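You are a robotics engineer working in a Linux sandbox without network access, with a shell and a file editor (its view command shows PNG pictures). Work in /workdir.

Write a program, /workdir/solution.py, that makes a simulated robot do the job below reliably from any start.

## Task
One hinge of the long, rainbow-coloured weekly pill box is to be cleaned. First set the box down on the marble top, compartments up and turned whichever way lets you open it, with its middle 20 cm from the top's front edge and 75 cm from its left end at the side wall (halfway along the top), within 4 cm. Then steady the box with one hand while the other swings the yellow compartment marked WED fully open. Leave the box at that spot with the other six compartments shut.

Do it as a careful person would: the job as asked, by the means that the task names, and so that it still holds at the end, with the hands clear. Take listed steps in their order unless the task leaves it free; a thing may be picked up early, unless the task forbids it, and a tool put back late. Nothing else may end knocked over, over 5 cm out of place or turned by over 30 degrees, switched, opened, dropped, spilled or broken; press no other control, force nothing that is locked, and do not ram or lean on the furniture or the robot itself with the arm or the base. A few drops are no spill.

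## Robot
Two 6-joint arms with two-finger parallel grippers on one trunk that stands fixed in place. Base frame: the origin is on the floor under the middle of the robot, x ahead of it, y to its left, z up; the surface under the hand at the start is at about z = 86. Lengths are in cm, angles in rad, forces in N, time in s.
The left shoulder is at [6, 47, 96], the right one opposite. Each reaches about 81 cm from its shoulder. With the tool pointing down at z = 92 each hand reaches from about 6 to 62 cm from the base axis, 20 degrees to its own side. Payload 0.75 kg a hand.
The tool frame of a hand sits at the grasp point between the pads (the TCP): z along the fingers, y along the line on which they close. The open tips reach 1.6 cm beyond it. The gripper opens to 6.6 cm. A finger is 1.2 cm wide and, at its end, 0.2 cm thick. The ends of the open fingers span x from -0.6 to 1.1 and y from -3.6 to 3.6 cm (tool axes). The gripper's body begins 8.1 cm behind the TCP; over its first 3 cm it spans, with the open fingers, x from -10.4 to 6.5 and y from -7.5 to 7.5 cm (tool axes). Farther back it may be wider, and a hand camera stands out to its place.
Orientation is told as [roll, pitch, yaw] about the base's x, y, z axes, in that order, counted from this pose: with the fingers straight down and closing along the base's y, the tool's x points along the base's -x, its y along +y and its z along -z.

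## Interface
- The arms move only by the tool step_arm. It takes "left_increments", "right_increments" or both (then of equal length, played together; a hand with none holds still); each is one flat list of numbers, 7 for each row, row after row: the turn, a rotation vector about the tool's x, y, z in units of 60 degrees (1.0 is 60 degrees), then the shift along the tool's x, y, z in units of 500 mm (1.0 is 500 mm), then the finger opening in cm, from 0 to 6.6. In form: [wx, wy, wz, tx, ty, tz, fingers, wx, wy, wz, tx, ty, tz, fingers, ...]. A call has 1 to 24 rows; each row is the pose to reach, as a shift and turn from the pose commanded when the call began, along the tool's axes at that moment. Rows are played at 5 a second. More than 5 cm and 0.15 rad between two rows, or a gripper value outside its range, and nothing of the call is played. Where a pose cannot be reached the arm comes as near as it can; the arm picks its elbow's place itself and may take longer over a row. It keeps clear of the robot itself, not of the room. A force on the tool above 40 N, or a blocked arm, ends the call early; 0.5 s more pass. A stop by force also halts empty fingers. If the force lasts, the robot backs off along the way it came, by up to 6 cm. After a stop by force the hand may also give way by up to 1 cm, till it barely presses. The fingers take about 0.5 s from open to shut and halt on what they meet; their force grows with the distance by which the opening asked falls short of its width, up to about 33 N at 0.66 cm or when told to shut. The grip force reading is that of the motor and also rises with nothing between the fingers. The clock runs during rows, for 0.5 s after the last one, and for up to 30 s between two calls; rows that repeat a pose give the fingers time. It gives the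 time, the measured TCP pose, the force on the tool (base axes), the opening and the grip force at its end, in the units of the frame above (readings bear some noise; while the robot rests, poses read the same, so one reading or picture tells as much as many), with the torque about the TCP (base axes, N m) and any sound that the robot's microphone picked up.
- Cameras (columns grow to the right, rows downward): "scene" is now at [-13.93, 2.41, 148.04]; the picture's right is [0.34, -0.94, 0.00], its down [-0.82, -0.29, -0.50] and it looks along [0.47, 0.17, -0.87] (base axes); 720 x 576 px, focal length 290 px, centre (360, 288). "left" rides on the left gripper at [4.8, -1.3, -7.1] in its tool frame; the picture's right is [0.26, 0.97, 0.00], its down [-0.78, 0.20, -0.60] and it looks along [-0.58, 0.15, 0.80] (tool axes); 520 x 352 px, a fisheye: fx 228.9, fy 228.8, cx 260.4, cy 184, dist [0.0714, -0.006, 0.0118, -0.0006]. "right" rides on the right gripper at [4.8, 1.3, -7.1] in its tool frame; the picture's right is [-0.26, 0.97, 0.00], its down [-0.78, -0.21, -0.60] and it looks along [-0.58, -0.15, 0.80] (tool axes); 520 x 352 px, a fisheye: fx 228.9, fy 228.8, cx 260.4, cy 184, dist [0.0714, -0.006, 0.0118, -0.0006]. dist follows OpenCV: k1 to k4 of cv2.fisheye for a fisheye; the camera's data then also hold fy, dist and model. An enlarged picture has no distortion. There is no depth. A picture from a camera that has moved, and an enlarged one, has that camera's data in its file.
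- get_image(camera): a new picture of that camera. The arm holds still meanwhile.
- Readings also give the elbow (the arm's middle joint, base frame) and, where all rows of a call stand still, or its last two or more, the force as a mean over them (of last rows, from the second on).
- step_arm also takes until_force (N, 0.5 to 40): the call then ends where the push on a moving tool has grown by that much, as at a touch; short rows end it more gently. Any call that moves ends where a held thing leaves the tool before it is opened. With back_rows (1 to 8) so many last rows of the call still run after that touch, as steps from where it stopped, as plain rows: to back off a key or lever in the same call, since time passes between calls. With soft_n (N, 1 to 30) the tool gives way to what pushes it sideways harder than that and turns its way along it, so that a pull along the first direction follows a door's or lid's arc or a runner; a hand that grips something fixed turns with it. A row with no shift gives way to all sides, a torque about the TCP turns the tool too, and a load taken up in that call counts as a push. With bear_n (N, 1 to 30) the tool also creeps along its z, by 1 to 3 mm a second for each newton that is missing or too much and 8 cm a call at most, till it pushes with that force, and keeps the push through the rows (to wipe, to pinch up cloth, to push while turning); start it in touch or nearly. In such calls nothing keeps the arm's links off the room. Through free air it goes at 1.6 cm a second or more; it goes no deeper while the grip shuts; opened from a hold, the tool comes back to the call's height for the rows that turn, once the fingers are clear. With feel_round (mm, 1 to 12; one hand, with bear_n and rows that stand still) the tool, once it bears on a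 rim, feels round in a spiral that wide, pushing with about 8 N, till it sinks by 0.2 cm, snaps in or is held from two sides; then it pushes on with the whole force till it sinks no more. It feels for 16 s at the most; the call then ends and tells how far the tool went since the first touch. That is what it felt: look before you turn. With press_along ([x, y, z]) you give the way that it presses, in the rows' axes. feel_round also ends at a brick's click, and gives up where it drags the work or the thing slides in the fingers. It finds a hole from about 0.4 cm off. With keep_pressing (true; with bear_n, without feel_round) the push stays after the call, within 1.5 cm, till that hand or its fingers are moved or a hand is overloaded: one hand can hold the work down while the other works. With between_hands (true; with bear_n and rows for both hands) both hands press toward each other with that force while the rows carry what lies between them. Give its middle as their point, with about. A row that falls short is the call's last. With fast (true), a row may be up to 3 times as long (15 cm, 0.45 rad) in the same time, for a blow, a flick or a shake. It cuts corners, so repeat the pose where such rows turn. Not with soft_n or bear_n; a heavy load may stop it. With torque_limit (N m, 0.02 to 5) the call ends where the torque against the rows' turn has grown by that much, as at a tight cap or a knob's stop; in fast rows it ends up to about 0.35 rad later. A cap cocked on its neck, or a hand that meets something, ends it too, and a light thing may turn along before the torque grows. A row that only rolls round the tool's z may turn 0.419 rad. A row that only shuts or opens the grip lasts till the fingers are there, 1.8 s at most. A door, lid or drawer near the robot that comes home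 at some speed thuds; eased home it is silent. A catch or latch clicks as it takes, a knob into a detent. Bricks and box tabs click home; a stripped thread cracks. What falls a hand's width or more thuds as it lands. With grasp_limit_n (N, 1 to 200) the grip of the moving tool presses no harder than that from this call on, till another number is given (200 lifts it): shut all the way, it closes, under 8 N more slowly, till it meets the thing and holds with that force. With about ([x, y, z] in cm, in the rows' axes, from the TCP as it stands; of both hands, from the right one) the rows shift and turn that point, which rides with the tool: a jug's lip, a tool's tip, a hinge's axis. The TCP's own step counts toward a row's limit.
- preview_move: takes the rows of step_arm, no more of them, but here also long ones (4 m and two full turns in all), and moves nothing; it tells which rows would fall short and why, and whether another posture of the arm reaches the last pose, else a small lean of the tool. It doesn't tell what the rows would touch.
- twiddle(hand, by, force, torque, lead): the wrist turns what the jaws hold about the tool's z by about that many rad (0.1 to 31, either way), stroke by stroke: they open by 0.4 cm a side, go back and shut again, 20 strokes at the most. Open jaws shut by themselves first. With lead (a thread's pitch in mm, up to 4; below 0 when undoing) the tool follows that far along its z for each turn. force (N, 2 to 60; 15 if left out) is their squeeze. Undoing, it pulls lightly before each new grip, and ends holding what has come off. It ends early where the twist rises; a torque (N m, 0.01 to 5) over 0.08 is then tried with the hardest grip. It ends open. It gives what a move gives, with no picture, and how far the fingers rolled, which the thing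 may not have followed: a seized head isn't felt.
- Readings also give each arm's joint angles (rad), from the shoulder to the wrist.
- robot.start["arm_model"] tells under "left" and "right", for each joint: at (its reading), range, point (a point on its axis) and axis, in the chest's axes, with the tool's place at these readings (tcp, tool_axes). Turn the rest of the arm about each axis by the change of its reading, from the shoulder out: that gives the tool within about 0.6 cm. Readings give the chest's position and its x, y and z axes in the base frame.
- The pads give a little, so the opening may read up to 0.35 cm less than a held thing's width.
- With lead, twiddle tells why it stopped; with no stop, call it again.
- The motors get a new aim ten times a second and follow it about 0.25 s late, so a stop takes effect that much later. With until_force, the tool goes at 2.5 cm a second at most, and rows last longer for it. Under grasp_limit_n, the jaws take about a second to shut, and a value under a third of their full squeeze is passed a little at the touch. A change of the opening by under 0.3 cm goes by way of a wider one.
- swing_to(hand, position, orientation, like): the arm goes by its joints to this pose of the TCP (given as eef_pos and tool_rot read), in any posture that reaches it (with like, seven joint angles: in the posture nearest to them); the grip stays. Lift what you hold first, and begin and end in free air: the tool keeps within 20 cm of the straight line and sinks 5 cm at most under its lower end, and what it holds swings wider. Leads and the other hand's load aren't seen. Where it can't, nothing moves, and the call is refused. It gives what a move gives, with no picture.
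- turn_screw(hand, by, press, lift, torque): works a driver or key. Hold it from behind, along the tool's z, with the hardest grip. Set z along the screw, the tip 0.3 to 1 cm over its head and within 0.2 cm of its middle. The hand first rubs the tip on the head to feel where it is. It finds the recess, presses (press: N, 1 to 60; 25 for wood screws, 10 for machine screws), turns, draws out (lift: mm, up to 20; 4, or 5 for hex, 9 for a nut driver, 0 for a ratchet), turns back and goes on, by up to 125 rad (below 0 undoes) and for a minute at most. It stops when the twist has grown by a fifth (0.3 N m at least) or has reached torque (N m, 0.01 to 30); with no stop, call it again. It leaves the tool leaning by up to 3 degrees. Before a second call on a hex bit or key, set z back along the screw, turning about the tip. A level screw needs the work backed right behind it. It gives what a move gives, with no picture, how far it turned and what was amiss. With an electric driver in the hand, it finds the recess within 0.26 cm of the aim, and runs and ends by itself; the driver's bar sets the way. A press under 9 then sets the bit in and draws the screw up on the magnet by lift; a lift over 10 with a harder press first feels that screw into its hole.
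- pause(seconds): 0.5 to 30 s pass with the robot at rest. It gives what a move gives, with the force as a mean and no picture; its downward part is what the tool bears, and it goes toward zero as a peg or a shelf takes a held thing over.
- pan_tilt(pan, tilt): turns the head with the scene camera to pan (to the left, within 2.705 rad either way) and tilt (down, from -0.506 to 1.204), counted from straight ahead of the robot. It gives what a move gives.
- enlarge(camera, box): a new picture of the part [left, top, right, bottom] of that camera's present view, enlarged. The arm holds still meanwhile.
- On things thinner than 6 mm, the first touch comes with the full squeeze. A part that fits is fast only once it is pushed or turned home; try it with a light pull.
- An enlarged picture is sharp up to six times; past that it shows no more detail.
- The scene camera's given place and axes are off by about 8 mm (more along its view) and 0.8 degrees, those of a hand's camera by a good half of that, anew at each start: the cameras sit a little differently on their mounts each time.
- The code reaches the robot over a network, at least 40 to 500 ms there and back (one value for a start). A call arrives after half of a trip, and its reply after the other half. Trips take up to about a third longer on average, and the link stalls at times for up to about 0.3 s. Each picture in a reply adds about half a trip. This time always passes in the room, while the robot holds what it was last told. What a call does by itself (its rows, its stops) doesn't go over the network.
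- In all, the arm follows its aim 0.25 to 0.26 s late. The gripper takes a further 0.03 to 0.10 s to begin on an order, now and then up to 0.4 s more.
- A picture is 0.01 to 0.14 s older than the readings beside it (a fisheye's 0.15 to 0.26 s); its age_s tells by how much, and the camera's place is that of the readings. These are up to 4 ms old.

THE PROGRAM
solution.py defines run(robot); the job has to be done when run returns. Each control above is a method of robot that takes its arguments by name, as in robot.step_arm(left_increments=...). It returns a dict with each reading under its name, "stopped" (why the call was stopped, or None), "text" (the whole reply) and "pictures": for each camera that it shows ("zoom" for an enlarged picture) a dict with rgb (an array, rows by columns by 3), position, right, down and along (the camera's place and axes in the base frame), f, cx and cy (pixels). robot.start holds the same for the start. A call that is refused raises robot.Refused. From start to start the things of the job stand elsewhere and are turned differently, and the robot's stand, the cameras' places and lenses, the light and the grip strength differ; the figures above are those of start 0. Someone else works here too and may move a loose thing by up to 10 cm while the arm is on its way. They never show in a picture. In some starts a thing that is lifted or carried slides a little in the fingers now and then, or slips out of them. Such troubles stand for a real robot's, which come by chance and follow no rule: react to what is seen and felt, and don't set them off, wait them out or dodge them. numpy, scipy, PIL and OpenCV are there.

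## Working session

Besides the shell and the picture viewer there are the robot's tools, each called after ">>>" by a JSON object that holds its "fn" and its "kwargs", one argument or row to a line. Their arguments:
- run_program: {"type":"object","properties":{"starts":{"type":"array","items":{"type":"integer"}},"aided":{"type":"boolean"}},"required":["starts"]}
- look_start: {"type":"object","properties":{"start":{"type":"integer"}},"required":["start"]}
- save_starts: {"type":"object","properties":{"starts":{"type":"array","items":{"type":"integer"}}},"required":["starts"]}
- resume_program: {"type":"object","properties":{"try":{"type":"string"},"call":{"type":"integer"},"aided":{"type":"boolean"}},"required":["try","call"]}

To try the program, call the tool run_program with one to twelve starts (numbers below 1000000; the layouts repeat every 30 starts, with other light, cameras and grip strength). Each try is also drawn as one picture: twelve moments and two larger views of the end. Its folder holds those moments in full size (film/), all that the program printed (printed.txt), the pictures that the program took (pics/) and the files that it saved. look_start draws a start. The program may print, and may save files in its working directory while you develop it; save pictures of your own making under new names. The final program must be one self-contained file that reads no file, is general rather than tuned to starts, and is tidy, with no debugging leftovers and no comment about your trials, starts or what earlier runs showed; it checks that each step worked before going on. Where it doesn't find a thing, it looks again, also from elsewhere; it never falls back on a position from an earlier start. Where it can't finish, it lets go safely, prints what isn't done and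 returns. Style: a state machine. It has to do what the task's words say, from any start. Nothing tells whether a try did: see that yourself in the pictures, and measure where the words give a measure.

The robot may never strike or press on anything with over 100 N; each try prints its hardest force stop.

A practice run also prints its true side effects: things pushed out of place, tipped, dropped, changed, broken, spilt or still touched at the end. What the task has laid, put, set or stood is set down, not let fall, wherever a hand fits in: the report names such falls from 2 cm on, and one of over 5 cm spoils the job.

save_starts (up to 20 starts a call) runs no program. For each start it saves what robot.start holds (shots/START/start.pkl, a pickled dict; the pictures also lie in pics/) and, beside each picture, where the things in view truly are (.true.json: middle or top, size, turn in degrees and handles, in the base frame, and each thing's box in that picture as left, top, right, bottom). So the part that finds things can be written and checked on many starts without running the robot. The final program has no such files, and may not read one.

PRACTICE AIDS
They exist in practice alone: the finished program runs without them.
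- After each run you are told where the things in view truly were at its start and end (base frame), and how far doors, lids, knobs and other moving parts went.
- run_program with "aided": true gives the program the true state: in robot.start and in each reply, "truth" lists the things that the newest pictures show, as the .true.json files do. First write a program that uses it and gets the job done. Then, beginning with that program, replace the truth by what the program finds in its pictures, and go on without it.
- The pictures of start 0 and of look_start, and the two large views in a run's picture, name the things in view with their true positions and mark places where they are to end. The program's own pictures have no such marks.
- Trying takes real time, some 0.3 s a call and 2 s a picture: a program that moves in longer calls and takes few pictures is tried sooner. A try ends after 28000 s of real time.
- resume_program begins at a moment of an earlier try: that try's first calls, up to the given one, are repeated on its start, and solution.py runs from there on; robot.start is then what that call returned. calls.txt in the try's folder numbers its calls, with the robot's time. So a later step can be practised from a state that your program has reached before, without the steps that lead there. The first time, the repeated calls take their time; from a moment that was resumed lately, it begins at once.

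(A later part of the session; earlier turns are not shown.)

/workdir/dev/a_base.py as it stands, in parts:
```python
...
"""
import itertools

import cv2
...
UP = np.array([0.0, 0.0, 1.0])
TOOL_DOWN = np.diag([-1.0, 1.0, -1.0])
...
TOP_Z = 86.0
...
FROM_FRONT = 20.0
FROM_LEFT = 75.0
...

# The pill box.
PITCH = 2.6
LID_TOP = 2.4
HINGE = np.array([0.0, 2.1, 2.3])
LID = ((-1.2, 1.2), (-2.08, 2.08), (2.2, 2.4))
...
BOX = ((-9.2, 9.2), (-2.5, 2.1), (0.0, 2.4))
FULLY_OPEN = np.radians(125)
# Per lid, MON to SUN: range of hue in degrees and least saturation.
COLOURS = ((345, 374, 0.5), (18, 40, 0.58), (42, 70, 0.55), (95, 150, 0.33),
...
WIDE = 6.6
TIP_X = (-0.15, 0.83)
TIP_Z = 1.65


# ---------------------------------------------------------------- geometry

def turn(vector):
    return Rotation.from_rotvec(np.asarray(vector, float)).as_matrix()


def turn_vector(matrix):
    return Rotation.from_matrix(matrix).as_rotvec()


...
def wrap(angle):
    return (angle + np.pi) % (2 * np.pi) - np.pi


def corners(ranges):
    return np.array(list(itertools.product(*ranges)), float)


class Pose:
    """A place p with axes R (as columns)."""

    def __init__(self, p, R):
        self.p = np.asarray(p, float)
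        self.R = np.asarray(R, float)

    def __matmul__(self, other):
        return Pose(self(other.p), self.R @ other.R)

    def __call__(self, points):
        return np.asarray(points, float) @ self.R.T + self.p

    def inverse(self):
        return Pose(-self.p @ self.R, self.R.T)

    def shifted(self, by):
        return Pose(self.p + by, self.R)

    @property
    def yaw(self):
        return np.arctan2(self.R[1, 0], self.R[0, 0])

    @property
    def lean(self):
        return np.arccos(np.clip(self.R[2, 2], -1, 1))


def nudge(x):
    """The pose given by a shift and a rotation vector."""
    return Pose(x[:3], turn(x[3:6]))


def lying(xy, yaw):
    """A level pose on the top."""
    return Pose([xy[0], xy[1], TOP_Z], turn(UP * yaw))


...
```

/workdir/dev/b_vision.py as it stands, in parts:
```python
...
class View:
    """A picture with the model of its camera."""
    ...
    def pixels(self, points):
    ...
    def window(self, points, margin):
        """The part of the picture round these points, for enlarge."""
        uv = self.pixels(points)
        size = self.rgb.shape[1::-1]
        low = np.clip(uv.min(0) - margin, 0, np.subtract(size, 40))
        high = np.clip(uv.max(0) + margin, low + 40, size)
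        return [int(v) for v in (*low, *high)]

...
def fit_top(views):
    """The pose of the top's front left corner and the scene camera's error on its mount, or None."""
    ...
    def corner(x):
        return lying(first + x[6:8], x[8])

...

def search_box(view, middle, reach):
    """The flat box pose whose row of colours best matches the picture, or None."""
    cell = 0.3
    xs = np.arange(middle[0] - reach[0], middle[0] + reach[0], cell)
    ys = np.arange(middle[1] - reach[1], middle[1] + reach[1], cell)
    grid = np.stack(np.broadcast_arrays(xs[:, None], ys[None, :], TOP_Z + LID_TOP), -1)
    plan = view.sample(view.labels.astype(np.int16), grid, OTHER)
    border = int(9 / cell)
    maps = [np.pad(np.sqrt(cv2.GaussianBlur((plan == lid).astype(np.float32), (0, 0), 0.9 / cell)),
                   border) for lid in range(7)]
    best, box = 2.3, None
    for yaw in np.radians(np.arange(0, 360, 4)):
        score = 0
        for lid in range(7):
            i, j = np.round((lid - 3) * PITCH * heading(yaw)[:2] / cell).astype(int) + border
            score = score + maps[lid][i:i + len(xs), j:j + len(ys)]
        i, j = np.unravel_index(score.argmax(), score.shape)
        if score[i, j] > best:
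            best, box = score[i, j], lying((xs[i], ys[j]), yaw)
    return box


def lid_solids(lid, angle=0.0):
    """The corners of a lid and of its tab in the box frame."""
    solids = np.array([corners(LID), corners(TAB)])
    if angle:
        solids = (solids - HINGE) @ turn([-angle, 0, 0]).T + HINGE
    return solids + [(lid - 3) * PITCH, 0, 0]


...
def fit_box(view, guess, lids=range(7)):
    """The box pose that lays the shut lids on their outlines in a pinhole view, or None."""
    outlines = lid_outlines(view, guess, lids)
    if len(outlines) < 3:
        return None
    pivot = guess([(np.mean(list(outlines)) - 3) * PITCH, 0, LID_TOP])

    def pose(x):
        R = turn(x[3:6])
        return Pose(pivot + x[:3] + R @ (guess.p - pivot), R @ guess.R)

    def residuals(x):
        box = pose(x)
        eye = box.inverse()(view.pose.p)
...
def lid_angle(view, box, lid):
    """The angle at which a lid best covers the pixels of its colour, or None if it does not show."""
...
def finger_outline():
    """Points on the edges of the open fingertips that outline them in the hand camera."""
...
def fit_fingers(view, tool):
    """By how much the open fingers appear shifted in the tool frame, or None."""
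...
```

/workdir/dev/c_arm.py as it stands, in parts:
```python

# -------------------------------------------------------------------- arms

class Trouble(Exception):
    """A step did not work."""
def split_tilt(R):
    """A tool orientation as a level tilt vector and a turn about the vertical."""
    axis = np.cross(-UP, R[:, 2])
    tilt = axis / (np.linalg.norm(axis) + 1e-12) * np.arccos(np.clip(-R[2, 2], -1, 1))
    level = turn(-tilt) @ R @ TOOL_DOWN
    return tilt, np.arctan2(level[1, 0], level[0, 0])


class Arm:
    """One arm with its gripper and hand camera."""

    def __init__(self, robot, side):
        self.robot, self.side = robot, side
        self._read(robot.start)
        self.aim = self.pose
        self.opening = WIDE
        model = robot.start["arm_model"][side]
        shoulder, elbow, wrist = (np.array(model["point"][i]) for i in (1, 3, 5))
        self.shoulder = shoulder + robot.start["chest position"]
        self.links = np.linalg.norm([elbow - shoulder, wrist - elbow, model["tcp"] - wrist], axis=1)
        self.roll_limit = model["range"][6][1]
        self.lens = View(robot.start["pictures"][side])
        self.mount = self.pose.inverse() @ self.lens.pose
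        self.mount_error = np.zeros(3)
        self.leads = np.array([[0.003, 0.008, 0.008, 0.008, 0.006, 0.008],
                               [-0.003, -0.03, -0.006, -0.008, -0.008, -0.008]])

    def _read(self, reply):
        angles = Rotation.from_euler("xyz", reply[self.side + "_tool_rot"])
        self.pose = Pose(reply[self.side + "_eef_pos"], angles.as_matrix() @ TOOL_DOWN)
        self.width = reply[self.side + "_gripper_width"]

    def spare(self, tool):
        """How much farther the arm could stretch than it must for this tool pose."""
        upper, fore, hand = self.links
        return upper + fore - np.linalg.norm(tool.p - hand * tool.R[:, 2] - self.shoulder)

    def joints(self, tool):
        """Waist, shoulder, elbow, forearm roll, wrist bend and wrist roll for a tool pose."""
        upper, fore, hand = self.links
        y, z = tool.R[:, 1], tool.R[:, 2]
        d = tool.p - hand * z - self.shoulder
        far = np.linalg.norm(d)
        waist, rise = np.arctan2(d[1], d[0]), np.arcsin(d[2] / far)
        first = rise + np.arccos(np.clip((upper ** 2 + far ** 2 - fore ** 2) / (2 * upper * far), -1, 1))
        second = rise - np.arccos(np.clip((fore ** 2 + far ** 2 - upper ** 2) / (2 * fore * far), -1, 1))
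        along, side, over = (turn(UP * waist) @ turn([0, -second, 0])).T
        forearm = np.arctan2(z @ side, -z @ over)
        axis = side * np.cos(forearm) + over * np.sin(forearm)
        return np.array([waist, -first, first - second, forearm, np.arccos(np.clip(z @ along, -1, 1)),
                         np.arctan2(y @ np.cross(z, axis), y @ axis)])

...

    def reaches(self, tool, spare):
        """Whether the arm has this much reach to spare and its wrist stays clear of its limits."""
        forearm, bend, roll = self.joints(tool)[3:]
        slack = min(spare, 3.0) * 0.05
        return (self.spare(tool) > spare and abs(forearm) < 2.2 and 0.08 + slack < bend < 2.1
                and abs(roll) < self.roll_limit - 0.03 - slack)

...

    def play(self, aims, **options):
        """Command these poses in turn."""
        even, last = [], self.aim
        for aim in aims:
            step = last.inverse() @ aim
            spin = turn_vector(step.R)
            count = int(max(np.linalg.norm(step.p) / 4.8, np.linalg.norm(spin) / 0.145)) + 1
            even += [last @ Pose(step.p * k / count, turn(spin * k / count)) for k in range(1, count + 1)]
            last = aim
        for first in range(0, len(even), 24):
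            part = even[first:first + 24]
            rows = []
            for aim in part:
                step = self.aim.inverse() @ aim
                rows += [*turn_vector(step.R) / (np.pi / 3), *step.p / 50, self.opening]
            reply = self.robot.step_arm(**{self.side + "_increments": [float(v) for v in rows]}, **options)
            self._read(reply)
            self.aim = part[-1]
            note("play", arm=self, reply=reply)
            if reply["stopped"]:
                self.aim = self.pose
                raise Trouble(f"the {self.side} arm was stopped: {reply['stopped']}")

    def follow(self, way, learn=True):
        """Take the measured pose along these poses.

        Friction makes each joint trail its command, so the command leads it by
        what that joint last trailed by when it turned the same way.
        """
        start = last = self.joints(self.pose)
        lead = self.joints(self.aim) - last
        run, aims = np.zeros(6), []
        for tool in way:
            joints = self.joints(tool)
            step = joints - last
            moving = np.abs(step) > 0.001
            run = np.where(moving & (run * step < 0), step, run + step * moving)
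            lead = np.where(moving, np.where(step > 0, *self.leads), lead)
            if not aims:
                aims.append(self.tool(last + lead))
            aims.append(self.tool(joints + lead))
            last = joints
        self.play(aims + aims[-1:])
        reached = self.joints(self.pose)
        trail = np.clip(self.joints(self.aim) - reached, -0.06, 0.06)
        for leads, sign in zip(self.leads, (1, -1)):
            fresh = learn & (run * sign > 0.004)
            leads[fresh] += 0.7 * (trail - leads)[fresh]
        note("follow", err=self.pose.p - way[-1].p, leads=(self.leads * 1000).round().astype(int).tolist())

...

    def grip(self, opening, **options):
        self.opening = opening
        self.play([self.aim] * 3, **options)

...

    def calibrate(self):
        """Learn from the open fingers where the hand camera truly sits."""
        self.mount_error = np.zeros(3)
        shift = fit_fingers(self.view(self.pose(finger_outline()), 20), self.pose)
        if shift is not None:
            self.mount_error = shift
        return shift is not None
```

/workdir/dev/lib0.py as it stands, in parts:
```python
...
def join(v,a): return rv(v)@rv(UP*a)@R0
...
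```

View /tmp/m1.png

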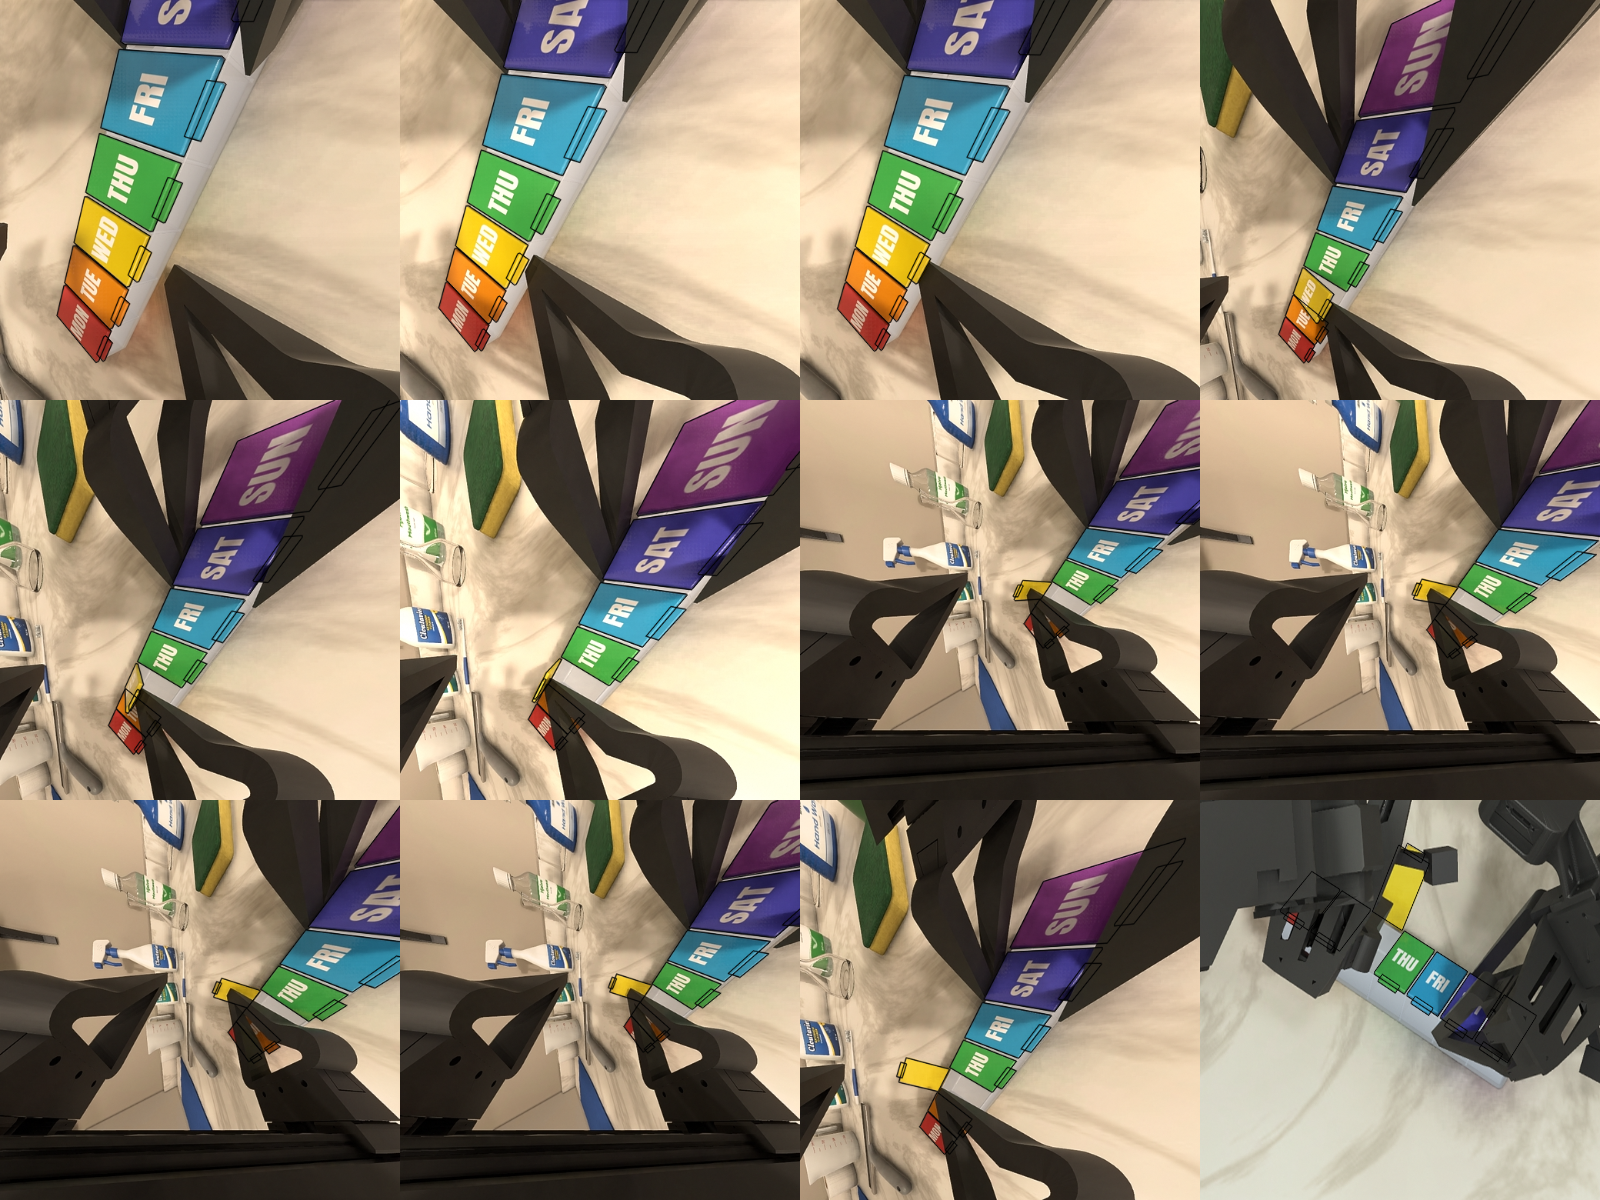

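```bash
cd /workdir/dev && cp c_arm.py c_arm_old.py && python3 - <<'EOF'
s=open('a_base.py').read()
s=s.replace('import itertools\n','import collections\nimport enum\nimport itertools\n')
s=s.replace('''WED = 2

# The pill box.
''','''DAYS = ("MON", "TUE", "WED", "THU", "FRI", "SAT", "SUN")
WED = 2
OTHER_DAYS = (0, 1, 3, 4, 5, 6)
NEAR_SPOT = 2.0
OPEN_FROM = np.radians(118)
SHUT_UP_TO = np.radians(9)

# The pill box.
''').replace("FULLY_OPEN = np.radians(125)\n","BOX_WIDTH = (3.9, 4.7)\n")
s=s.replace('''TIP_Z = 1.65
''','''TIP_Z = 1.65

# The moves.
HOVER = 6.0
LIFT = 2.5
PARKS = ((27, 27, 106), (32, 36, 110), (24, 20, 110))
# The fingertip's way (y, z in the box frame): up the front wall, under the tab and round the hinge.
ARC = ((-1.9, 1.4), (-1.9, 2.7), (-1.6, 3.5), (-0.7, 4.4), (0.7, 4.9), (2.1, 5.0), (3.1, 4.9), (3.9, 4.75))
''')
s=s.replace('''    @property
    def yaw(self):''','''    def raised(self, height):
        """This tool pose, drawn back along its fingers till it is that much higher."""
        return self.shifted(self.R[:, 2] * height / self.R[2, 2])

    @property
    def yaw(self):''')
open('a_base.py','w').write(s)

s=open('b_vision.py').read()
s=s.replace('''    return solids + [(lid - 3) * PITCH, 0, 0]''','''    return solids + [lid_x(lid), 0, 0]''')
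s=s.replace('(lid - 3) * PITCH','lid_x(lid)').replace('(np.mean(list(outlines)) - 3) * PITCH','lid_x(np.mean(list(outlines)))')
s=s.replace('''def search_box(view, middle, reach):''','''def lid_x(lid):
    return (lid - 3) * PITCH


def search_box(view, middle, reach):''')
open('b_vision.py','w').write(s)

s=open('c_arm.py').read()
s=s.replace('''# -------------------------------------------------------------------- arms''','''# ------------------------------------------------------------------- robot''')
s=s.replace('''class Arm:''','''class Head:
    """The scene camera."""

    def __init__(self, robot):
        self.robot = robot
        self.mount_error = nudge(np.zeros(6))

    def _view(self, picture):
        view = View(picture)
        view.pose = view.pose @ self.mount_error
        return view

    def view(self, pan, tilt):
        self.robot.pan_tilt(pan=pan, tilt=tilt)
        return self._view(self.robot.get_image(camera="scene")["pictures"]["scene"])

    def enlarged(self, window):
        return self._view(self.robot.enlarge(camera="scene", box=window)["pictures"]["zoom"])


class Arm:''')
a=s.index('    def spare(self, tool):'); b=s.index('    def joints(self, tool):'); s=s[:a]+s[b:]
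a=s.index('    def reaches(self, tool, spare):'); b=s.index('    def play(self, aims, **options):')
s=s[:a]+'''    def slack(self, tool):
        """The reach to spare at a tool pose, or less where the wrist nears a limit (1 for 0.05 rad)."""
        upper, fore, hand = self.links
        spare = upper + fore - np.linalg.norm(tool.p - hand * tool.R[:, 2] - self.shoulder)
        if spare < 0:
            return spare
        forearm, bend, roll = self.joints(tool)[3:]
        wrist = min(2.2 - abs(forearm), bend - 0.08, 2.1 - bend, self.roll_limit - 0.03 - abs(roll))
        return min(spare, wrist / 0.05)

    def route(self, start, end, pace=1.0, load=None):
        """Tool poses on a straight way from start to end within the joints' ranges, or None.

        A load, given by its pose in the tool frame, goes straight instead and stays level.
        """
        pivot = nudge(np.zeros(6)) if load is None else load @ Pose(np.zeros(3), TOOL_DOWN)
        start, end = start @ pivot, end @ pivot
        (tilt0, yaw0), (tilt1, yaw1) = split_tilt(start.R), split_tilt(end.R)
        short = wrap(yaw1 - yaw0)
        for swing in (short, short - np.copysign(2 * np.pi, short)):
            count = max(np.linalg.norm(end.p - start.p) / 2.0,
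                        (abs(swing) + np.linalg.norm(tilt1 - tilt0)) / 0.1)
            way = [Pose(start.p + s * (end.p - start.p),
                        turn(tilt0 + s * (tilt1 - tilt0)) @ turn(UP * (yaw0 + s * swing)) @ TOOL_DOWN)
                   @ pivot.inverse() for s in np.linspace(0, 1, int(count / pace) + 2)]
            rolls = [self.joints(tool)[5] for tool in way]
            if np.abs(np.diff(rolls)).max() < 1.5 and all(self.slack(tool) > 0.3 for tool in way[1:]):
                return way[1:]
        return None

'''+s[b:]
a=s.index('    def follow(self, way, learn=True):'); b=s.index('    def grip(self, opening, **options):')
s=s[:a]+'''    def friction(self, tool):
        """The joints' friction at a tool pose, relative to that with the arm stretched."""
        return np.array([1, np.linalg.norm((tool.p - self.shoulder)[:2]) / 60, 1, 1, 1, 1])

    def follow(self, way, learn):
        """Take the measured pose along these poses.

        Friction makes each joint trail its command, so the command leads it by
        what that joint last trailed by when it turned the same way.
        """
        last = self.joints(self.pose)
        lead = self.joints(self.aim) - last
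        run, aims = np.zeros(6), []
        for tool in way:
            joints = self.joints(tool)
            step = joints - last
            moving = np.abs(step) > 0.001
            run = np.where(moving & (run * step < 0), step, run + step * moving)
            lead = np.where(moving, np.where(step > 0, *self.leads) * self.friction(tool), lead)
            if not aims:
                aims.append(self.tool(last + lead))
            aims.append(self.tool(joints + lead))
            last = joints
        self.play(aims + aims[-1:])
        trail = np.clip((self.joints(self.aim) - self.joints(self.pose)) / self.friction(self.pose), -0.06, 0.06)
        for leads, sign in zip(self.leads, (1, -1)):
            fresh = learn & (run * sign > 0.004)
            leads[fresh] += 0.7 * (trail - leads)[fresh]
        note("follow", err=self.pose.p - way[-1].p, leads=(self.leads * 1000).round().astype(int).tolist())

    def move(self, tool, pace=1.0, load=None, learn=True):
        way = self.route(self.pose, tool, pace, load)
        if way is None:
            raise Trouble(f"the {self.side} arm has no way to {np.round(tool.p, 1)}")
        self.follow(way, learn)

    def settle(self, tool, within=0.35, pace=0.35):
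        """Move to a pose and make up for what is then missing."""
        for _ in range(3):
            self.move(tool, pace)
            if np.linalg.norm(tool.p - self.pose.p) < within:
                break

    def park(self, place):
        """Open the fingers, draw them back from the work and go to a place on the arm's own side."""
        if self.opening < WIDE:
            self.grip(WIDE)
        back = self.pose.shifted(-HOVER * self.pose.R[:, 2])
        if self.pose.p[2] < TOP_Z + 12:
            way = self.route(self.pose, back, 0.5)
            if way:
                self.follow(way, True)
            else:
                self.play([back])
        rest = Pose(np.multiply(place, [1, np.sign(self.shoulder[1]), 1]), TOOL_DOWN)
        if np.linalg.norm(rest.p - self.pose.p) < 2:
            return
        if self.route(self.pose, rest):
            self.move(rest)
        else:
            self._read(self.robot.swing_to(hand=self.side, position=rest.p.tolist(), orientation=[0, 0, 0],
                                           like=self.robot.start[self.side + "_joint angles"]))
            self.aim = self.pose

'''+s[b:]
s=s.replace("[-0.003, -0.03, -0.006, -0.008, -0.008, -0.008]","[-0.003, -0.036, -0.006, -0.008, -0.008, -0.008]")
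s=s.replace("self.mount_error = np.zeros(3)\n        self.leads","self.mount_error = np.zeros(3)\n        self.calibrated = False\n        self.leads")
a=s.index('    def calibrate(self):')
s=s[:a]+'''    def calibrate(self):
        """Learn from the open fingers where the hand camera truly sits, unless that is known."""
        if not self.calibrated:
            shift = fit_fingers(self.view(self.pose(finger_outline()), 20), self.pose)
            if shift is not None:
                self.mount_error, self.calibrated = shift, True
'''
open('c_arm.py','w').write(s)
EOF
cat > d_job.py <<'EOF'


# ---------------------------------------------------------------- planning

def grasp(x, tilt, flip):
    """The tool pose in the box frame that takes the box across its width, leaning towards SUN by tilt."""
    R = turn([0, tilt, 0]) @ turn(UP * np.pi * flip) @ TOOL_DOWN
    lowest = min((R @ [edge, 0, TIP_Z])[2] for edge in TIP_X)
    return Pose([x, -0.15, 0.55 - lowest], R)


STEADYING = grasp(lid_x(5), np.radians(38), 1)
LOWER_TIP = np.array([np.mean(TIP_X), WIDE / 2, TIP_Z])


def hook(y, z, last_tilt):
    """The tool pose in the box frame that has the lower open fingertip at y, z in line with WED."""
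    tilt = np.interp(y, (-2, 4), (np.radians(52), last_tilt))
    R = turn([tilt + np.pi, 0, 0])
    return Pose([lid_x(WED), y, z] - R @ LOWER_TIP, R)


def bearing(y, z):
    """The angle at which a lid points at y, z."""
    return np.arctan2(z - HINGE[2], HINGE[1] - y)


def ease(arm, tool):
    """The arm's slack for a tool pose and for hovering over it."""
    slack = arm.slack(tool)
    return slack if slack < 0 else min(slack, arm.slack(tool.raised(HOVER)) + 1.5)


def opening_ease(holder, opener, box):
    """The slack that both arms have for opening WED, and the opener's best last tilt."""
    steadying = ease(holder, box @ STEADYING)
    return max((min(steadying, *(opener.slack(box @ hook(y, z, tilt)) for y, z in ((-6, 7), *ARC[::3], ARC[-1]))),
                tilt) for tilt in np.radians([52, 58, 64, 70]))


def best_lie(holder, opener, xy):
    """The box pose at xy that is easiest to open, also when it lies a little askew."""
    lies = [lying(xy, yaw) for yaw in np.radians(np.arange(-190, -85, 3))]
    eases = [opening_ease(holder, opener, box)[0] for box in lies]
    return lies[1 + np.argmax([min(eases[i:i + 3]) for i in range(len(lies) - 2)])]


def carrying_grasps(open_lids):
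    """The grasps that stay clear of these lids, each with a cost."""
    grasps = []
    for x, tilt, flip in itertools.product(lid_x(np.arange(1, 6)), (0, 15, -15, 28, -28, 38, -38), (0, 1)):
        camera_below = (tilt > 0) == flip
        clear = all(abs(x - lid_x(lid)) > 5 and tilt * (x - lid_x(lid)) >= 0 for lid in open_lids)
        if clear and (abs(tilt) < 30 or camera_below):
            grasps.append((grasp(x, np.radians(tilt), flip), 0.3 * abs(x) + (tilt / 22) ** 2))
    return grasps


Carry = collections.namedtuple("Carry", "cost arm grasp target")


def direct_carry(arms, grasps, box, target, least):
    """The best single carry from box to target with at least this ease, or None."""
    carries = []
    for arm, (tool, cost) in itertools.product(arms, grasps):
        slack = ease(arm, target @ tool)
        if slack > least and (slack := min(slack, ease(arm, box @ tool))) > least:
            carries.append(Carry(cost + 0.6 * max(6 - slack, 0), arm, tool, target))
    for carry in sorted(carries, key=lambda carry: carry.cost):
        start, end = ((pose @ carry.grasp).shifted(UP * LIFT) for pose in (box, target))
        if carry.arm.route(start, end, load=carry.grasp.inverse()):
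            return carry
    return None


def next_carry(arms, grasps, box, spot):
    """The carry to the spot or, where one will not do, to a place on the way; or None."""
    relays = [lying(spot.p[:2] + shift, yaw) for shift in ((-2, 2), (-5, 7), (-7, 11))
              for yaw in np.radians(np.arange(0, 360, 30))]
    for least in (3.5, 2.5, 1.5):
        if carry := direct_carry(arms, grasps, box, spot, least):
            return carry
        options = []
        for relay in relays:
            first = direct_carry(arms, grasps, box, relay, least)
            if second := first and direct_carry(arms, grasps, relay, spot, 4.5):
                options.append((first.cost + second.cost + 0.3 * abs(wrap(relay.yaw - box.yaw)), first))
        if options:
            return min(options, key=lambda option: option[0])[1]
    return None


# ----------------------------------------------------------- state machine

class State(enum.Enum):
    SURVEY = "find the spot on the marble top"
    INSPECT = "look at the box and choose the next step"
    PICK = "pick the box up"
    CARRY = "carry the box"
    SET_DOWN = "set the box down"
    STEADY = "steady the box"
    HOOK = "bring a fingertip before the WED lid"
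    SWING = "swing the WED lid open"
    SHUT = "shut another lid"
    RETREAT = "let go and clear the hands"
    DONE = "done"


class Job:
    """Each state's method does its step, checks it and returns the next state, or raises Trouble."""

    MOST_VISITS = {State.SURVEY: 4, State.PICK: 10, State.STEADY: 6, State.SHUT: 6}
    MOST_TROUBLES = 14

    def __init__(self, robot):
        self.robot = robot
        self.head = Head(robot)
        self.opener, self.holder = self.arms = Arm(robot, "left"), Arm(robot, "right")
        self.undone = ["the box is not on its spot", "WED is not fully open"]
        self.failed_looks = 0
        self.spot = None       # where the box is to lie
        self.box = None        # where the scene camera last saw it
        self.angles = None     # of its lids
        self.seen = None       # where the camera of the working hand last saw it
        self.plan = None       # the present carry
        self.held = None       # the box in the tool frame while it is carried
        self.target = None     # the end of the carry, as the carrying arm sees it
        self.last_tilt = None  # of the opener at the end of the swing
        self.arc = None        # the part of ARC that the fingertip is to follow

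    def run(self):
        state, visits, troubles = State.RETREAT, collections.Counter(), 0
        while state is not State.DONE:
            visits[state] += 1
            if visits[state] > self.MOST_VISITS.get(state, np.inf) or troubles > self.MOST_TROUBLES:
                return self.give_up()
            note("state", state=state)
            try:
                state = getattr(self, state.name.lower())()
            except (Trouble, self.robot.Refused) as trouble:
                print(f"Could not {state.value}: {trouble}")
                state, troubles = State.RETREAT, troubles + 1
        print("The box lies on its spot with WED fully open and the other lids shut.")

    def give_up(self):
        try:
            self.retreat()
        except (Trouble, self.robot.Refused) as trouble:
            print(f"Could not {State.RETREAT.value}: {trouble}")
        print("Not done: " + "; ".join(self.undone or ["the end could not be checked"]) + ".")

    # The states.

    def retreat(self):
        if self.held is not None:
            self.lower()
        for arm in self.arms:
            if arm.opening == WIDE and arm.pose.p[2] > TOP_Z + 12:
                arm.calibrate()
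            arm.park(PARKS[self.failed_looks % len(PARKS)])
        return State.SURVEY if self.spot is None else State.INSPECT

    def survey(self):
        wider = 0.12 * self.failed_looks
        found = fit_top([self.head.view(pan, 0.8 - wider / 2) for pan in (0.35 + wider, -0.4 - wider, 0.0)])
        if found is None:
            self.failed_looks += 1
            raise Trouble("the top's front edge and ends were not found")
        corner, self.head.mount_error = found
        self.spot = best_lie(self.holder, self.opener, corner([FROM_FRONT, -FROM_LEFT, 0]))
        note("spot", p=self.spot.p, yaw=np.degrees(self.spot.yaw), ease=opening_ease(self.holder, self.opener, self.spot))
        return State.INSPECT

    def inspect(self):
        self.box, self.angles = self.study()
        miss = np.linalg.norm((self.box.p - self.spot.p)[:2])
        strays = [lid for lid in OTHER_DAYS if self.angles[lid] > SHUT_UP_TO]
        is_open = self.angles[WED] > OPEN_FROM
        placed = miss < NEAR_SPOT + 0.7 * is_open
        self.undone = [f"{DAYS[lid]} is open" for lid in strays]
        self.undone += [] if placed else [f"the box is {miss:.1f} cm off its spot"]
        self.undone += [] if is_open else ["WED is not fully open"]
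        slack, self.last_tilt = opening_ease(self.holder, self.opener, self.box)
        note("inspect", miss=miss, angles=np.degrees(self.angles), slack=slack, tilt=np.degrees(self.last_tilt))
        if not self.undone:
            return State.DONE
        if strays:
            return State.SHUT
        workable = slack > min(2.5, opening_ease(self.holder, self.opener, self.spot)[0] - 1)
        return State.STEADY if placed and workable else State.PICK

    def pick(self):
        self.plan = next_carry(self.arms, carrying_grasps(self.open_lids()), self.box, self.spot)
        if self.plan is None:
            raise Trouble("no arm reaches the box")
        arm = self.plan.arm
        note("plan", arm=arm.side, cost=self.plan.cost, grasp=self.plan.grasp.p, z=self.plan.grasp.R[:, 2], to=self.plan.target.p, yaw=np.degrees(self.plan.target.yaw))
        self.take(arm, self.plan.grasp, 15)
        self.target = self.plan.target.shifted(self.seen.p - self.box.p)
        self.held = arm.pose.inverse() @ self.seen
        self.check_load()
        arm.move(arm.pose.shifted(UP * LIFT), 0.35)
        self.check_load()
        return State.CARRY

    def carry(self):
        arm = self.plan.arm
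        for _ in range(3):
            box = arm.pose @ self.held
            swing = turn(UP * wrap(self.target.yaw - box.yaw))
            tool = Pose(self.target.p, swing @ box.R) @ self.held.inverse()
            tool.p[2] = arm.pose.p[2] + LIFT - self.clearance()
            arm.move(tool, 0.7, load=self.held)
            self.check_load()
            box = arm.pose @ self.held
            if np.linalg.norm((box.p - self.target.p)[:2]) < 0.7 and abs(wrap(box.yaw - self.target.yaw)) < 0.06:
                break
        return State.SET_DOWN

    def set_down(self):
        self.lower()
        return State.RETREAT

    def steady(self):
        self.take(self.holder, STEADYING, 25)
        return State.HOOK

    def hook(self):
        arm = self.opener
        arm.move(self.box @ hook(-6, 7, self.last_tilt))
        self.find_again(arm)
        if not arm.calibrated:
            raise Trouble("the opening fingers were not made out in their camera")
        behind = sum(bearing(y, z) < self.angles[WED] - 0.35 for y, z in ARC)
        self.arc = ARC[max(behind - 1, 0):]
        y, z = self.arc[0]
        self.guide(y - 2.6, z + 1.6)
        for _ in range(4):
            tip, _ = self.guide(y - 1.4, z)
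            if tip is not None and np.all(np.abs(tip - [lid_x(WED), y - 1.4, z]) < [0.3, 0.6, 0.35]):
                return State.SWING
        raise Trouble("the fingertip did not line up with the tab")

    def swing(self):
        for y, z in self.arc:
            for _ in range(3):
                tip, angle = self.guide(y, z, learn=z > LID_TOP)
                if tip is None or tip[2] > z - 0.3:
                    break
            self.check_grip(self.holder)
            if tip is not None and angle is not None and angle < bearing(*tip[1:]) - 0.3:
                raise Trouble("the fingertip has lost the lid")
        for further in (0.25, 0.5):
            if angle is not None and angle < OPEN_FROM + 0.06:
                _, angle = self.guide(y + further, z - further / 2, learn=False)
        return State.RETREAT

    def shut(self):
        lid = next(lid for lid in self.open_lids() if lid != WED)
        tip = np.array([np.mean(TIP_X), 0, TIP_Z])
        sweep = ((6.5, 8.0), (6.5, 4.2), (-0.5, 4.2), (-1.2, 3.2), (-1.2, 2.0))
        options = []
        for arm, tilt, flip in itertools.product(self.arms, np.radians([0, 20, -20]), (0, 1)):
            if self.angles[WED] < SHUT_UP_TO or tilt * (lid - WED) >= 0:
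                R = grasp(0, tilt, flip).R
                way = [Pose([lid_x(lid), y, z] - R @ tip, R) for y, z in sweep]
                options.append((min(5, *(arm.slack(self.box @ tool) for tool in way)) - abs(tilt), arm, way))
        _, arm, way = max(options, key=lambda option: option[0])
        arm.move(self.box @ way[2].raised(HOVER))
        self.find_again(arm)
        arm.grip(0.3)
        for tool in way:
            arm.move(self.seen @ tool, 0.4, learn=tool is not way[-1])
        arm.move(arm.pose.raised(HOVER), 0.5)
        return State.RETREAT

    # What the states share.

    def open_lids(self):
        return [lid for lid, angle in enumerate(self.angles) if angle > SHUT_UP_TO]

    def shut_lids(self):
        return [lid for lid, angle in enumerate(self.angles) if angle <= SHUT_UP_TO]

    def study(self):
        """The box's pose and the angles of its lids, seen by the scene camera."""
        for pan, tilt in ((0.0, 0.85), (0.45, 0.95), (-0.45, 0.95)):
            wide = self.head.view(pan, tilt)
            box = search_box(wide, self.spot.p, (30, 60))
            if box is None:
                continue
            view = self.head.enlarged(wide.window(box(corners(BOX)), 22))
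            if (box := fit_box(view, box, OTHER_DAYS)) is None:
                continue
            angles = [lid_angle(view, box, lid) for lid in range(7)]
            if None not in angles:
                return lying(box.p, box.yaw), np.array(angles)
        self.failed_looks += 1
        raise Trouble("the box with its seven lids was not found")

    def find_again(self, arm):
        """See with a hand camera that the box still lies where the scene camera saw it."""
        arm.calibrate()
        view = arm.view(self.box(corners(BOX)), 35)
        guess = search_box(view, self.box.p, (14, 14))
        self.seen = guess and fit_box(view, guess, self.shut_lids())
        if self.seen is None:
            raise Trouble(f"the {self.side_camera(arm)} does not see the box")
        if np.linalg.norm(self.seen.p - self.box.p) > 4.5 or abs(wrap(self.seen.yaw - self.box.yaw)) > 0.22:
            raise Trouble("the box is no longer where it was")

    @staticmethod
    def side_camera(arm):
        return f"{arm.side} hand's camera"

    def take(self, arm, tool, force):
        """Close the fingers on the box at a grasp, steering them there by their camera."""
        arm.move((self.box @ tool).raised(HOVER))
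        self.find_again(arm)
        above = tool.raised(3.3)
        for _ in range(3):
            arm.move(self.seen @ above, 0.4)
            self.find_again(arm)
            if np.all(np.abs((self.seen.inverse() @ arm.pose).p - above.p) < [0.9, 0.4, 0.9]):
                break
        else:
            raise Trouble("the fingers did not line up with the box")
        arm.settle(self.seen @ tool)
        if np.linalg.norm(arm.pose.p - self.seen(tool.p)) > 0.9:
            raise Trouble("the fingers did not get round the box")
        arm.grip(0, grasp_limit_n=force)
        self.check_grip(arm)

    @staticmethod
    def check_grip(arm):
        if not BOX_WIDTH[0] < arm.width < BOX_WIDTH[1]:
            raise Trouble(f"the {arm.side} fingers stand {arm.width:.1f} cm apart and not on the box")

    def check_load(self):
        """See how the carried box sits in the fingers."""
        arm = self.plan.arm
        self.check_grip(arm)
        view = arm.view((arm.pose @ self.held)(corners(BOX)), 20)
        box = fit_box(view, arm.pose @ self.held, self.shut_lids())
        if box is not None:
            self.held = arm.pose.inverse() @ box
            note("held", p=(self.held @ self.plan.grasp).p, turn=np.degrees(turn_vector((self.held @ self.plan.grasp).R)), clear=self.clearance())
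            if box.lean > 0.35:
                raise Trouble("the box has slid round in the fingers")

    def clearance(self):
        """How high the carried box is over the top where the fingers hold it."""
        return (self.plan.arm.pose @ self.held)([self.plan.grasp.p[0], 0, 0])[2] - self.target.p[2]

    def lower(self):
        """Bring the carried box, if it is still in the fingers, down onto the top."""
        arm, drop = self.plan.arm, np.clip(self.clearance() + 0.3, 0, LIFT + 2)
        self.held = None
        if arm.width > 2:
            arm.move(arm.pose.shifted(-UP * drop), 0.25, learn=False)

    def guide(self, y, z, learn=True):
        """Take the opener's fingertip to y, z; where its camera then sees that tip, and WED's angle."""
        arm = self.opener
        arm.move(self.seen @ hook(y, z, self.last_tilt), 0.3, learn=learn)
        view = arm.view(self.seen(corners(((-9.2, 4.5), (-2.5, 4.5), (0, 5)))), 8)
        box = fit_box(view, self.seen, OTHER_DAYS)
        if box is None or np.linalg.norm(box.p - self.seen.p) > 1.5:
            return None, None
        self.seen = box
        tip, angle = (box.inverse() @ arm.pose)(LOWER_TIP), lid_angle(view, box, WED)
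        note("guide", want=(y, z), tip=tip)
        return tip, angle


def run(robot):
    Job(robot).run()
EOF
cat > z_dev.py <<'EOF'


import pickle, builtins
np.set_printoptions(precision=2, suppress=True, linewidth=200)
STATE={'n':0,'truth':None,'f':None}
def log(*a):
    if STATE['f'] is None: STATE['f']=open('log.txt','w')
    builtins.print(*a,file=STATE['f'],flush=True)
def print(*a):
    builtins.print(*a); log('PRINT',*a)
def eul(R): return np.degrees(Rotation.from_matrix(R).as_euler('xyz')).round(1)
def draw(view,box,outlines=None,ang={}):
    im=view.rgb.copy()
    for k in range(7):
        for c in view.pixels(box(lid_solids(k,ang.get(k,0)))):
            if np.abs(c).max()<1e4: cv2.polylines(im,[np.round(cv2.convexHull(c.astype(np.float32))*16).astype(np.int32)],True,(0,0,0),1,cv2.LINE_AA,4)
    for q,_ in (outlines or {}).values(): im[q[:,1].astype(int),q[:,0].astype(int)]=(0,255,255)
    return im
def tr():
    t=STATE['truth'] or []
    b=[x for x in t if x['name']=='pill box']; f=[x for x in t if x['name']=='flip']
    return (b[0]['centre'],b[0]['yaw'],b[0]['tilt']) if b else '',[x['now'] for x in f if abs(x['now'])>0.05] or ''
def note(kind,**k):
    n=STATE['n']
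    if kind=='play':
        a,r=k['arm'],k['reply']; s=a.side
        extra={x:v for x,v in r.items() if not any(x.startswith(y) for y in('left','right','chest','head','time','text','truth','pictures','stopped'))}
        log(f'  [{n}] play {s} t={r["time"]} p',a.pose.p,'F %.0f'%np.linalg.norm(r[s+'_force']),'w',a.width,r[s+'_finger_force'],'slack %.1f b %.2f'%(a.slack(a.pose),a.joints(a.pose)[4]),'dj %.2f'%(a.joints(a.pose)[4]-r[s+'_joint angles'][5]),r['stopped'] or '',extra or '')
    elif kind=='fit':
        log(f'  [{n}] fit',k['box'].p,eul(k['box'].R),'share %.2f'%k['share'],''.join(map(str,k['outlines'])),*tr())
        cv2.imwrite(f'fit_{n:03d}.jpg',draw(k['view'],k['box'],k['outlines'])[...,::-1])
    elif kind=='edge': log(f'  [{n}] edge %.2f'%k['best'],k['ends'] is not None)
    elif kind=='state': log('STATE',k['state'].name)
    else: log(f'  [{n}]',kind,*[f'{a}={np.round(b,2) if isinstance(b,(float,np.ndarray,tuple)) else b}' for a,b in k.items()])
class Spy:
    def __init__(s,robot):
        s.r=robot; s.start=robot.start; s.Refused=robot.Refused
        s.f=open('replies.pkl','wb'); pickle.dump(s.start,s.f); STATE['truth']=s.start.get('truth')
    def __getattr__(s,name):
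        def f(**k):
            STATE['n']+=1; r=getattr(s.r,name)(**k)
            pickle.dump((name,k,r),s.f); s.f.flush()
            if r.get('truth'): STATE['truth']=r['truth']
            return r
        return f
def run(robot):
    Job(Spy(robot)).run()
EOF
cat > t4.py <<'EOF'
import sys,time
for f in('a_base.py','b_vision.py','c_arm.py','d_job.py','z_dev.py'): exec(open(f).read())
import builtins; print=builtins.print
last={}
def note(kind,**k): last.update(k)
def replies(p):
    f=open(p,'rb'); out=[pickle.load(f)]
    while True:
        try: out.append(pickle.load(f))
        except EOFError: return out
EOF
cat > t10.py <<'EOF'
exec(open('t4.py').read())
import json
class R: start=pickle.load(open('../shots/0/start.pkl','rb'))
L,A=Arm(R,'left'),Arm(R,'right')
sp={}
for g in((47.5,-10),(47.5,-5),(42.5,-10),(42.5,-5),(48.5,-11),(46.5,-9),(52.5,-5),(42.5,-15),(37.5,-5),(42.5,0)):
    t0=time.time(); B=sp[g]=best_lie(A,L,g); e,t=opening_ease(A,L,B); print(g,'yaw %.0f ease %.1f tilt %.0f'%(np.degrees(B.yaw),e,np.degrees(t)),'%.1fs'%(time.time()-t0), bool(L.route(Pose(PARKS[0],TOOL_DOWN),B@hook(-6,7,t))), bool(A.route(Pose([27,-27,106],TOOL_DOWN),(B@STEADYING).raised(6))))
for i in range(20):
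    th={t['name']:t for c in('left','right','scene') for t in json.load(open(f'../shots/{i}/pics/000_{c}.true.json'))['things']}
    b=lying(th['pill box']['centre'],np.radians(th['pill box']['yaw'])); top=th['marble top']['top']; S=sp[(top[0]-16,top[1])]; o=[]; t0=time.time()
    for k in range(3):
        c=next_carry((L,A),carrying_grasps([]),b,S)
        if c is None: o.append('NONE'); break
        o.append('%s x%.1f t%.0f cost %.1f ease %.1f -> %s %.0f'%(c.arm.side,c.grasp.p[0],-np.degrees(np.arcsin(c.grasp.R[0,2])),c.cost,ease(c.arm,b@c.grasp),c.target.p[:2],np.degrees(c.target.yaw))); b=c.target
        if b is S: break
    print(i,th['pill box']['yaw'],' | '.join(o),'%.1fs'%(time.time()-t0))
EOF
python3 t10.py
```

```text
(47.5, -10) yaw -127 ease 3.9 tilt 64 0.6s True True
(47.5, -5) yaw -160 ease 6.8 tilt 70 0.6s True True
(42.5, -10) yaw -163 ease 5.9 tilt 70 0.7s True True
(42.5, -5) yaw -169 ease 8.7 tilt 70 0.7s True True
(48.5, -11) yaw -133 ease 2.6 tilt 64 0.6s True True
(46.5, -9) yaw -160 ease 4.6 tilt 70 0.7s True True
(52.5, -5) yaw -121 ease 4.6 tilt 64 0.6s True True
(42.5, -15) yaw -160 ease 2.6 tilt 70 0.6s True True
(37.5, -5) yaw -178 ease 10.4 tilt 70 0.6s True True
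(42.5, 0) yaw -172 ease 11.0 tilt 70 0.9s True True
0 140.0 left x0.0 t15 cost 1.1 ease 11.1 -> [40.5  1. ] 180 | right x0.0 t28 cost 2.0 ease 5.3 -> [ 47.5 -10. ] -127 3.7s
1 110.0 left x0.0 t15 cost 0.5 ease 7.6 -> [40.5  6. ] -150 | right x2.6 t28 cost 2.4 ease 6.8 -> [47.5 -5. ] -160 3.6s
2 -94.0 right x2.6 t28 cost 2.9 ease 5.1 -> [ 47.5 -10. ] -127 0.1s
3 -171.0 right x5.2 t28 cost 4.3 ease 4.1 -> [42.5 -5. ] -169 0.1s
4 142.0 left x0.0 t15 cost 0.5 ease 11.1 -> [35.5  1. ] 180 | right x0.0 t15 cost 0.8 ease 5.4 -> [ 42.5 -10. ] -163 5.6s
5 104.0 left x0.0 t-0 cost 0.0 ease 6.7 -> [35.5  6. ] -120 | right x2.6 t15 cost 1.2 ease 6.4 -> [42.5 -5. ] -169 4.1s
6 121.0 left x0.0 t15 cost 1.1 ease 10.6 -> [40.5  1. ] 180 | right x0.0 t28 cost 2.0 ease 5.3 -> [ 47.5 -10. ] -127 1.9s
7 -50.0 left x0.0 t-15 cost 0.5 ease 14.6 -> [35.5  1. ] -90 | right x0.0 t15 cost 0.5 ease 7.4 -> [ 42.5 -10. ] -163 2.7s
8 56.0 left x0.0 t15 cost 1.1 ease 5.1 -> [40.5  1. ] 180 | right x0.0 t28 cost 2.0 ease 5.3 -> [ 47.5 -10. ] -127 2.1s
9 79.0 right x0.0 t-28 cost 1.6 ease 6.0 -> [40.5 -8. ] 90 | right x0.0 t-0 cost 0.0 ease 6.8 -> [ 42.5 -10. ] -163 3.6s
10 -135.0 right x0.0 t15 cost 0.5 ease 6.1 -> [ 42.5 -10. ] -163 0.1s
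11 -44.0 left x0.0 t-15 cost 0.5 ease 7.0 -> [35.5  1. ] -90 | right x0.0 t15 cost 0.5 ease 7.4 -> [ 42.5 -10. ] -163 3.1s
12 -151.0 right x0.0 t28 cost 1.8 ease 5.7 -> [ 42.5 -10. ] -163 0.1s
13 -12.0 left x0.0 t-15 cost 0.5 ease 6.6 -> [35.5  1. ] -90 | right x0.0 t15 cost 0.5 ease 7.4 -> [ 42.5 -10. ] -163 4.3s
14 -118.0 right x0.0 t28 cost 1.7 ease 5.9 -> [ 47.5 -10. ] -127 0.1s
15 9.0 right x-2.6 t-0 cost 2.1 ease 3.8 -> [ 42.5 -10. ] -163 0.1s
16 -124.0 right x0.0 t28 cost 2.3 ease 4.8 -> [ 42.5 -10. ] -163 0.1s
17 164.0 left x0.0 t15 cost 0.5 ease 12.9 -> [35.5  1. ] 180 | right x0.0 t15 cost 0.8 ease 5.4 -> [ 42.5 -10. ] -163 7.6s
18 -150.0 right x2.6 t28 cost 2.8 ease 5.4 -> [ 42.5 -10. ] -163 0.0s
19 -25.0 left x0.0 t-15 cost 0.5 ease 9.0 -> [40.5  1. ] -90 | right x2.6 t15 cost 1.2 ease 6.4 -> [ 47.5 -10. ] -127 2.9s
```

```bash
cd /workdir/dev && cat > mk.sh <<'EOF'
#!/bin/sh
cd /workdir/dev; cat a_base.py b_vision.py c_arm.py d_job.py z_dev.py "$@" > ../solution.py
EOF
chmod +x mk.sh; ./mk.sh
```

```text
(no output)
```

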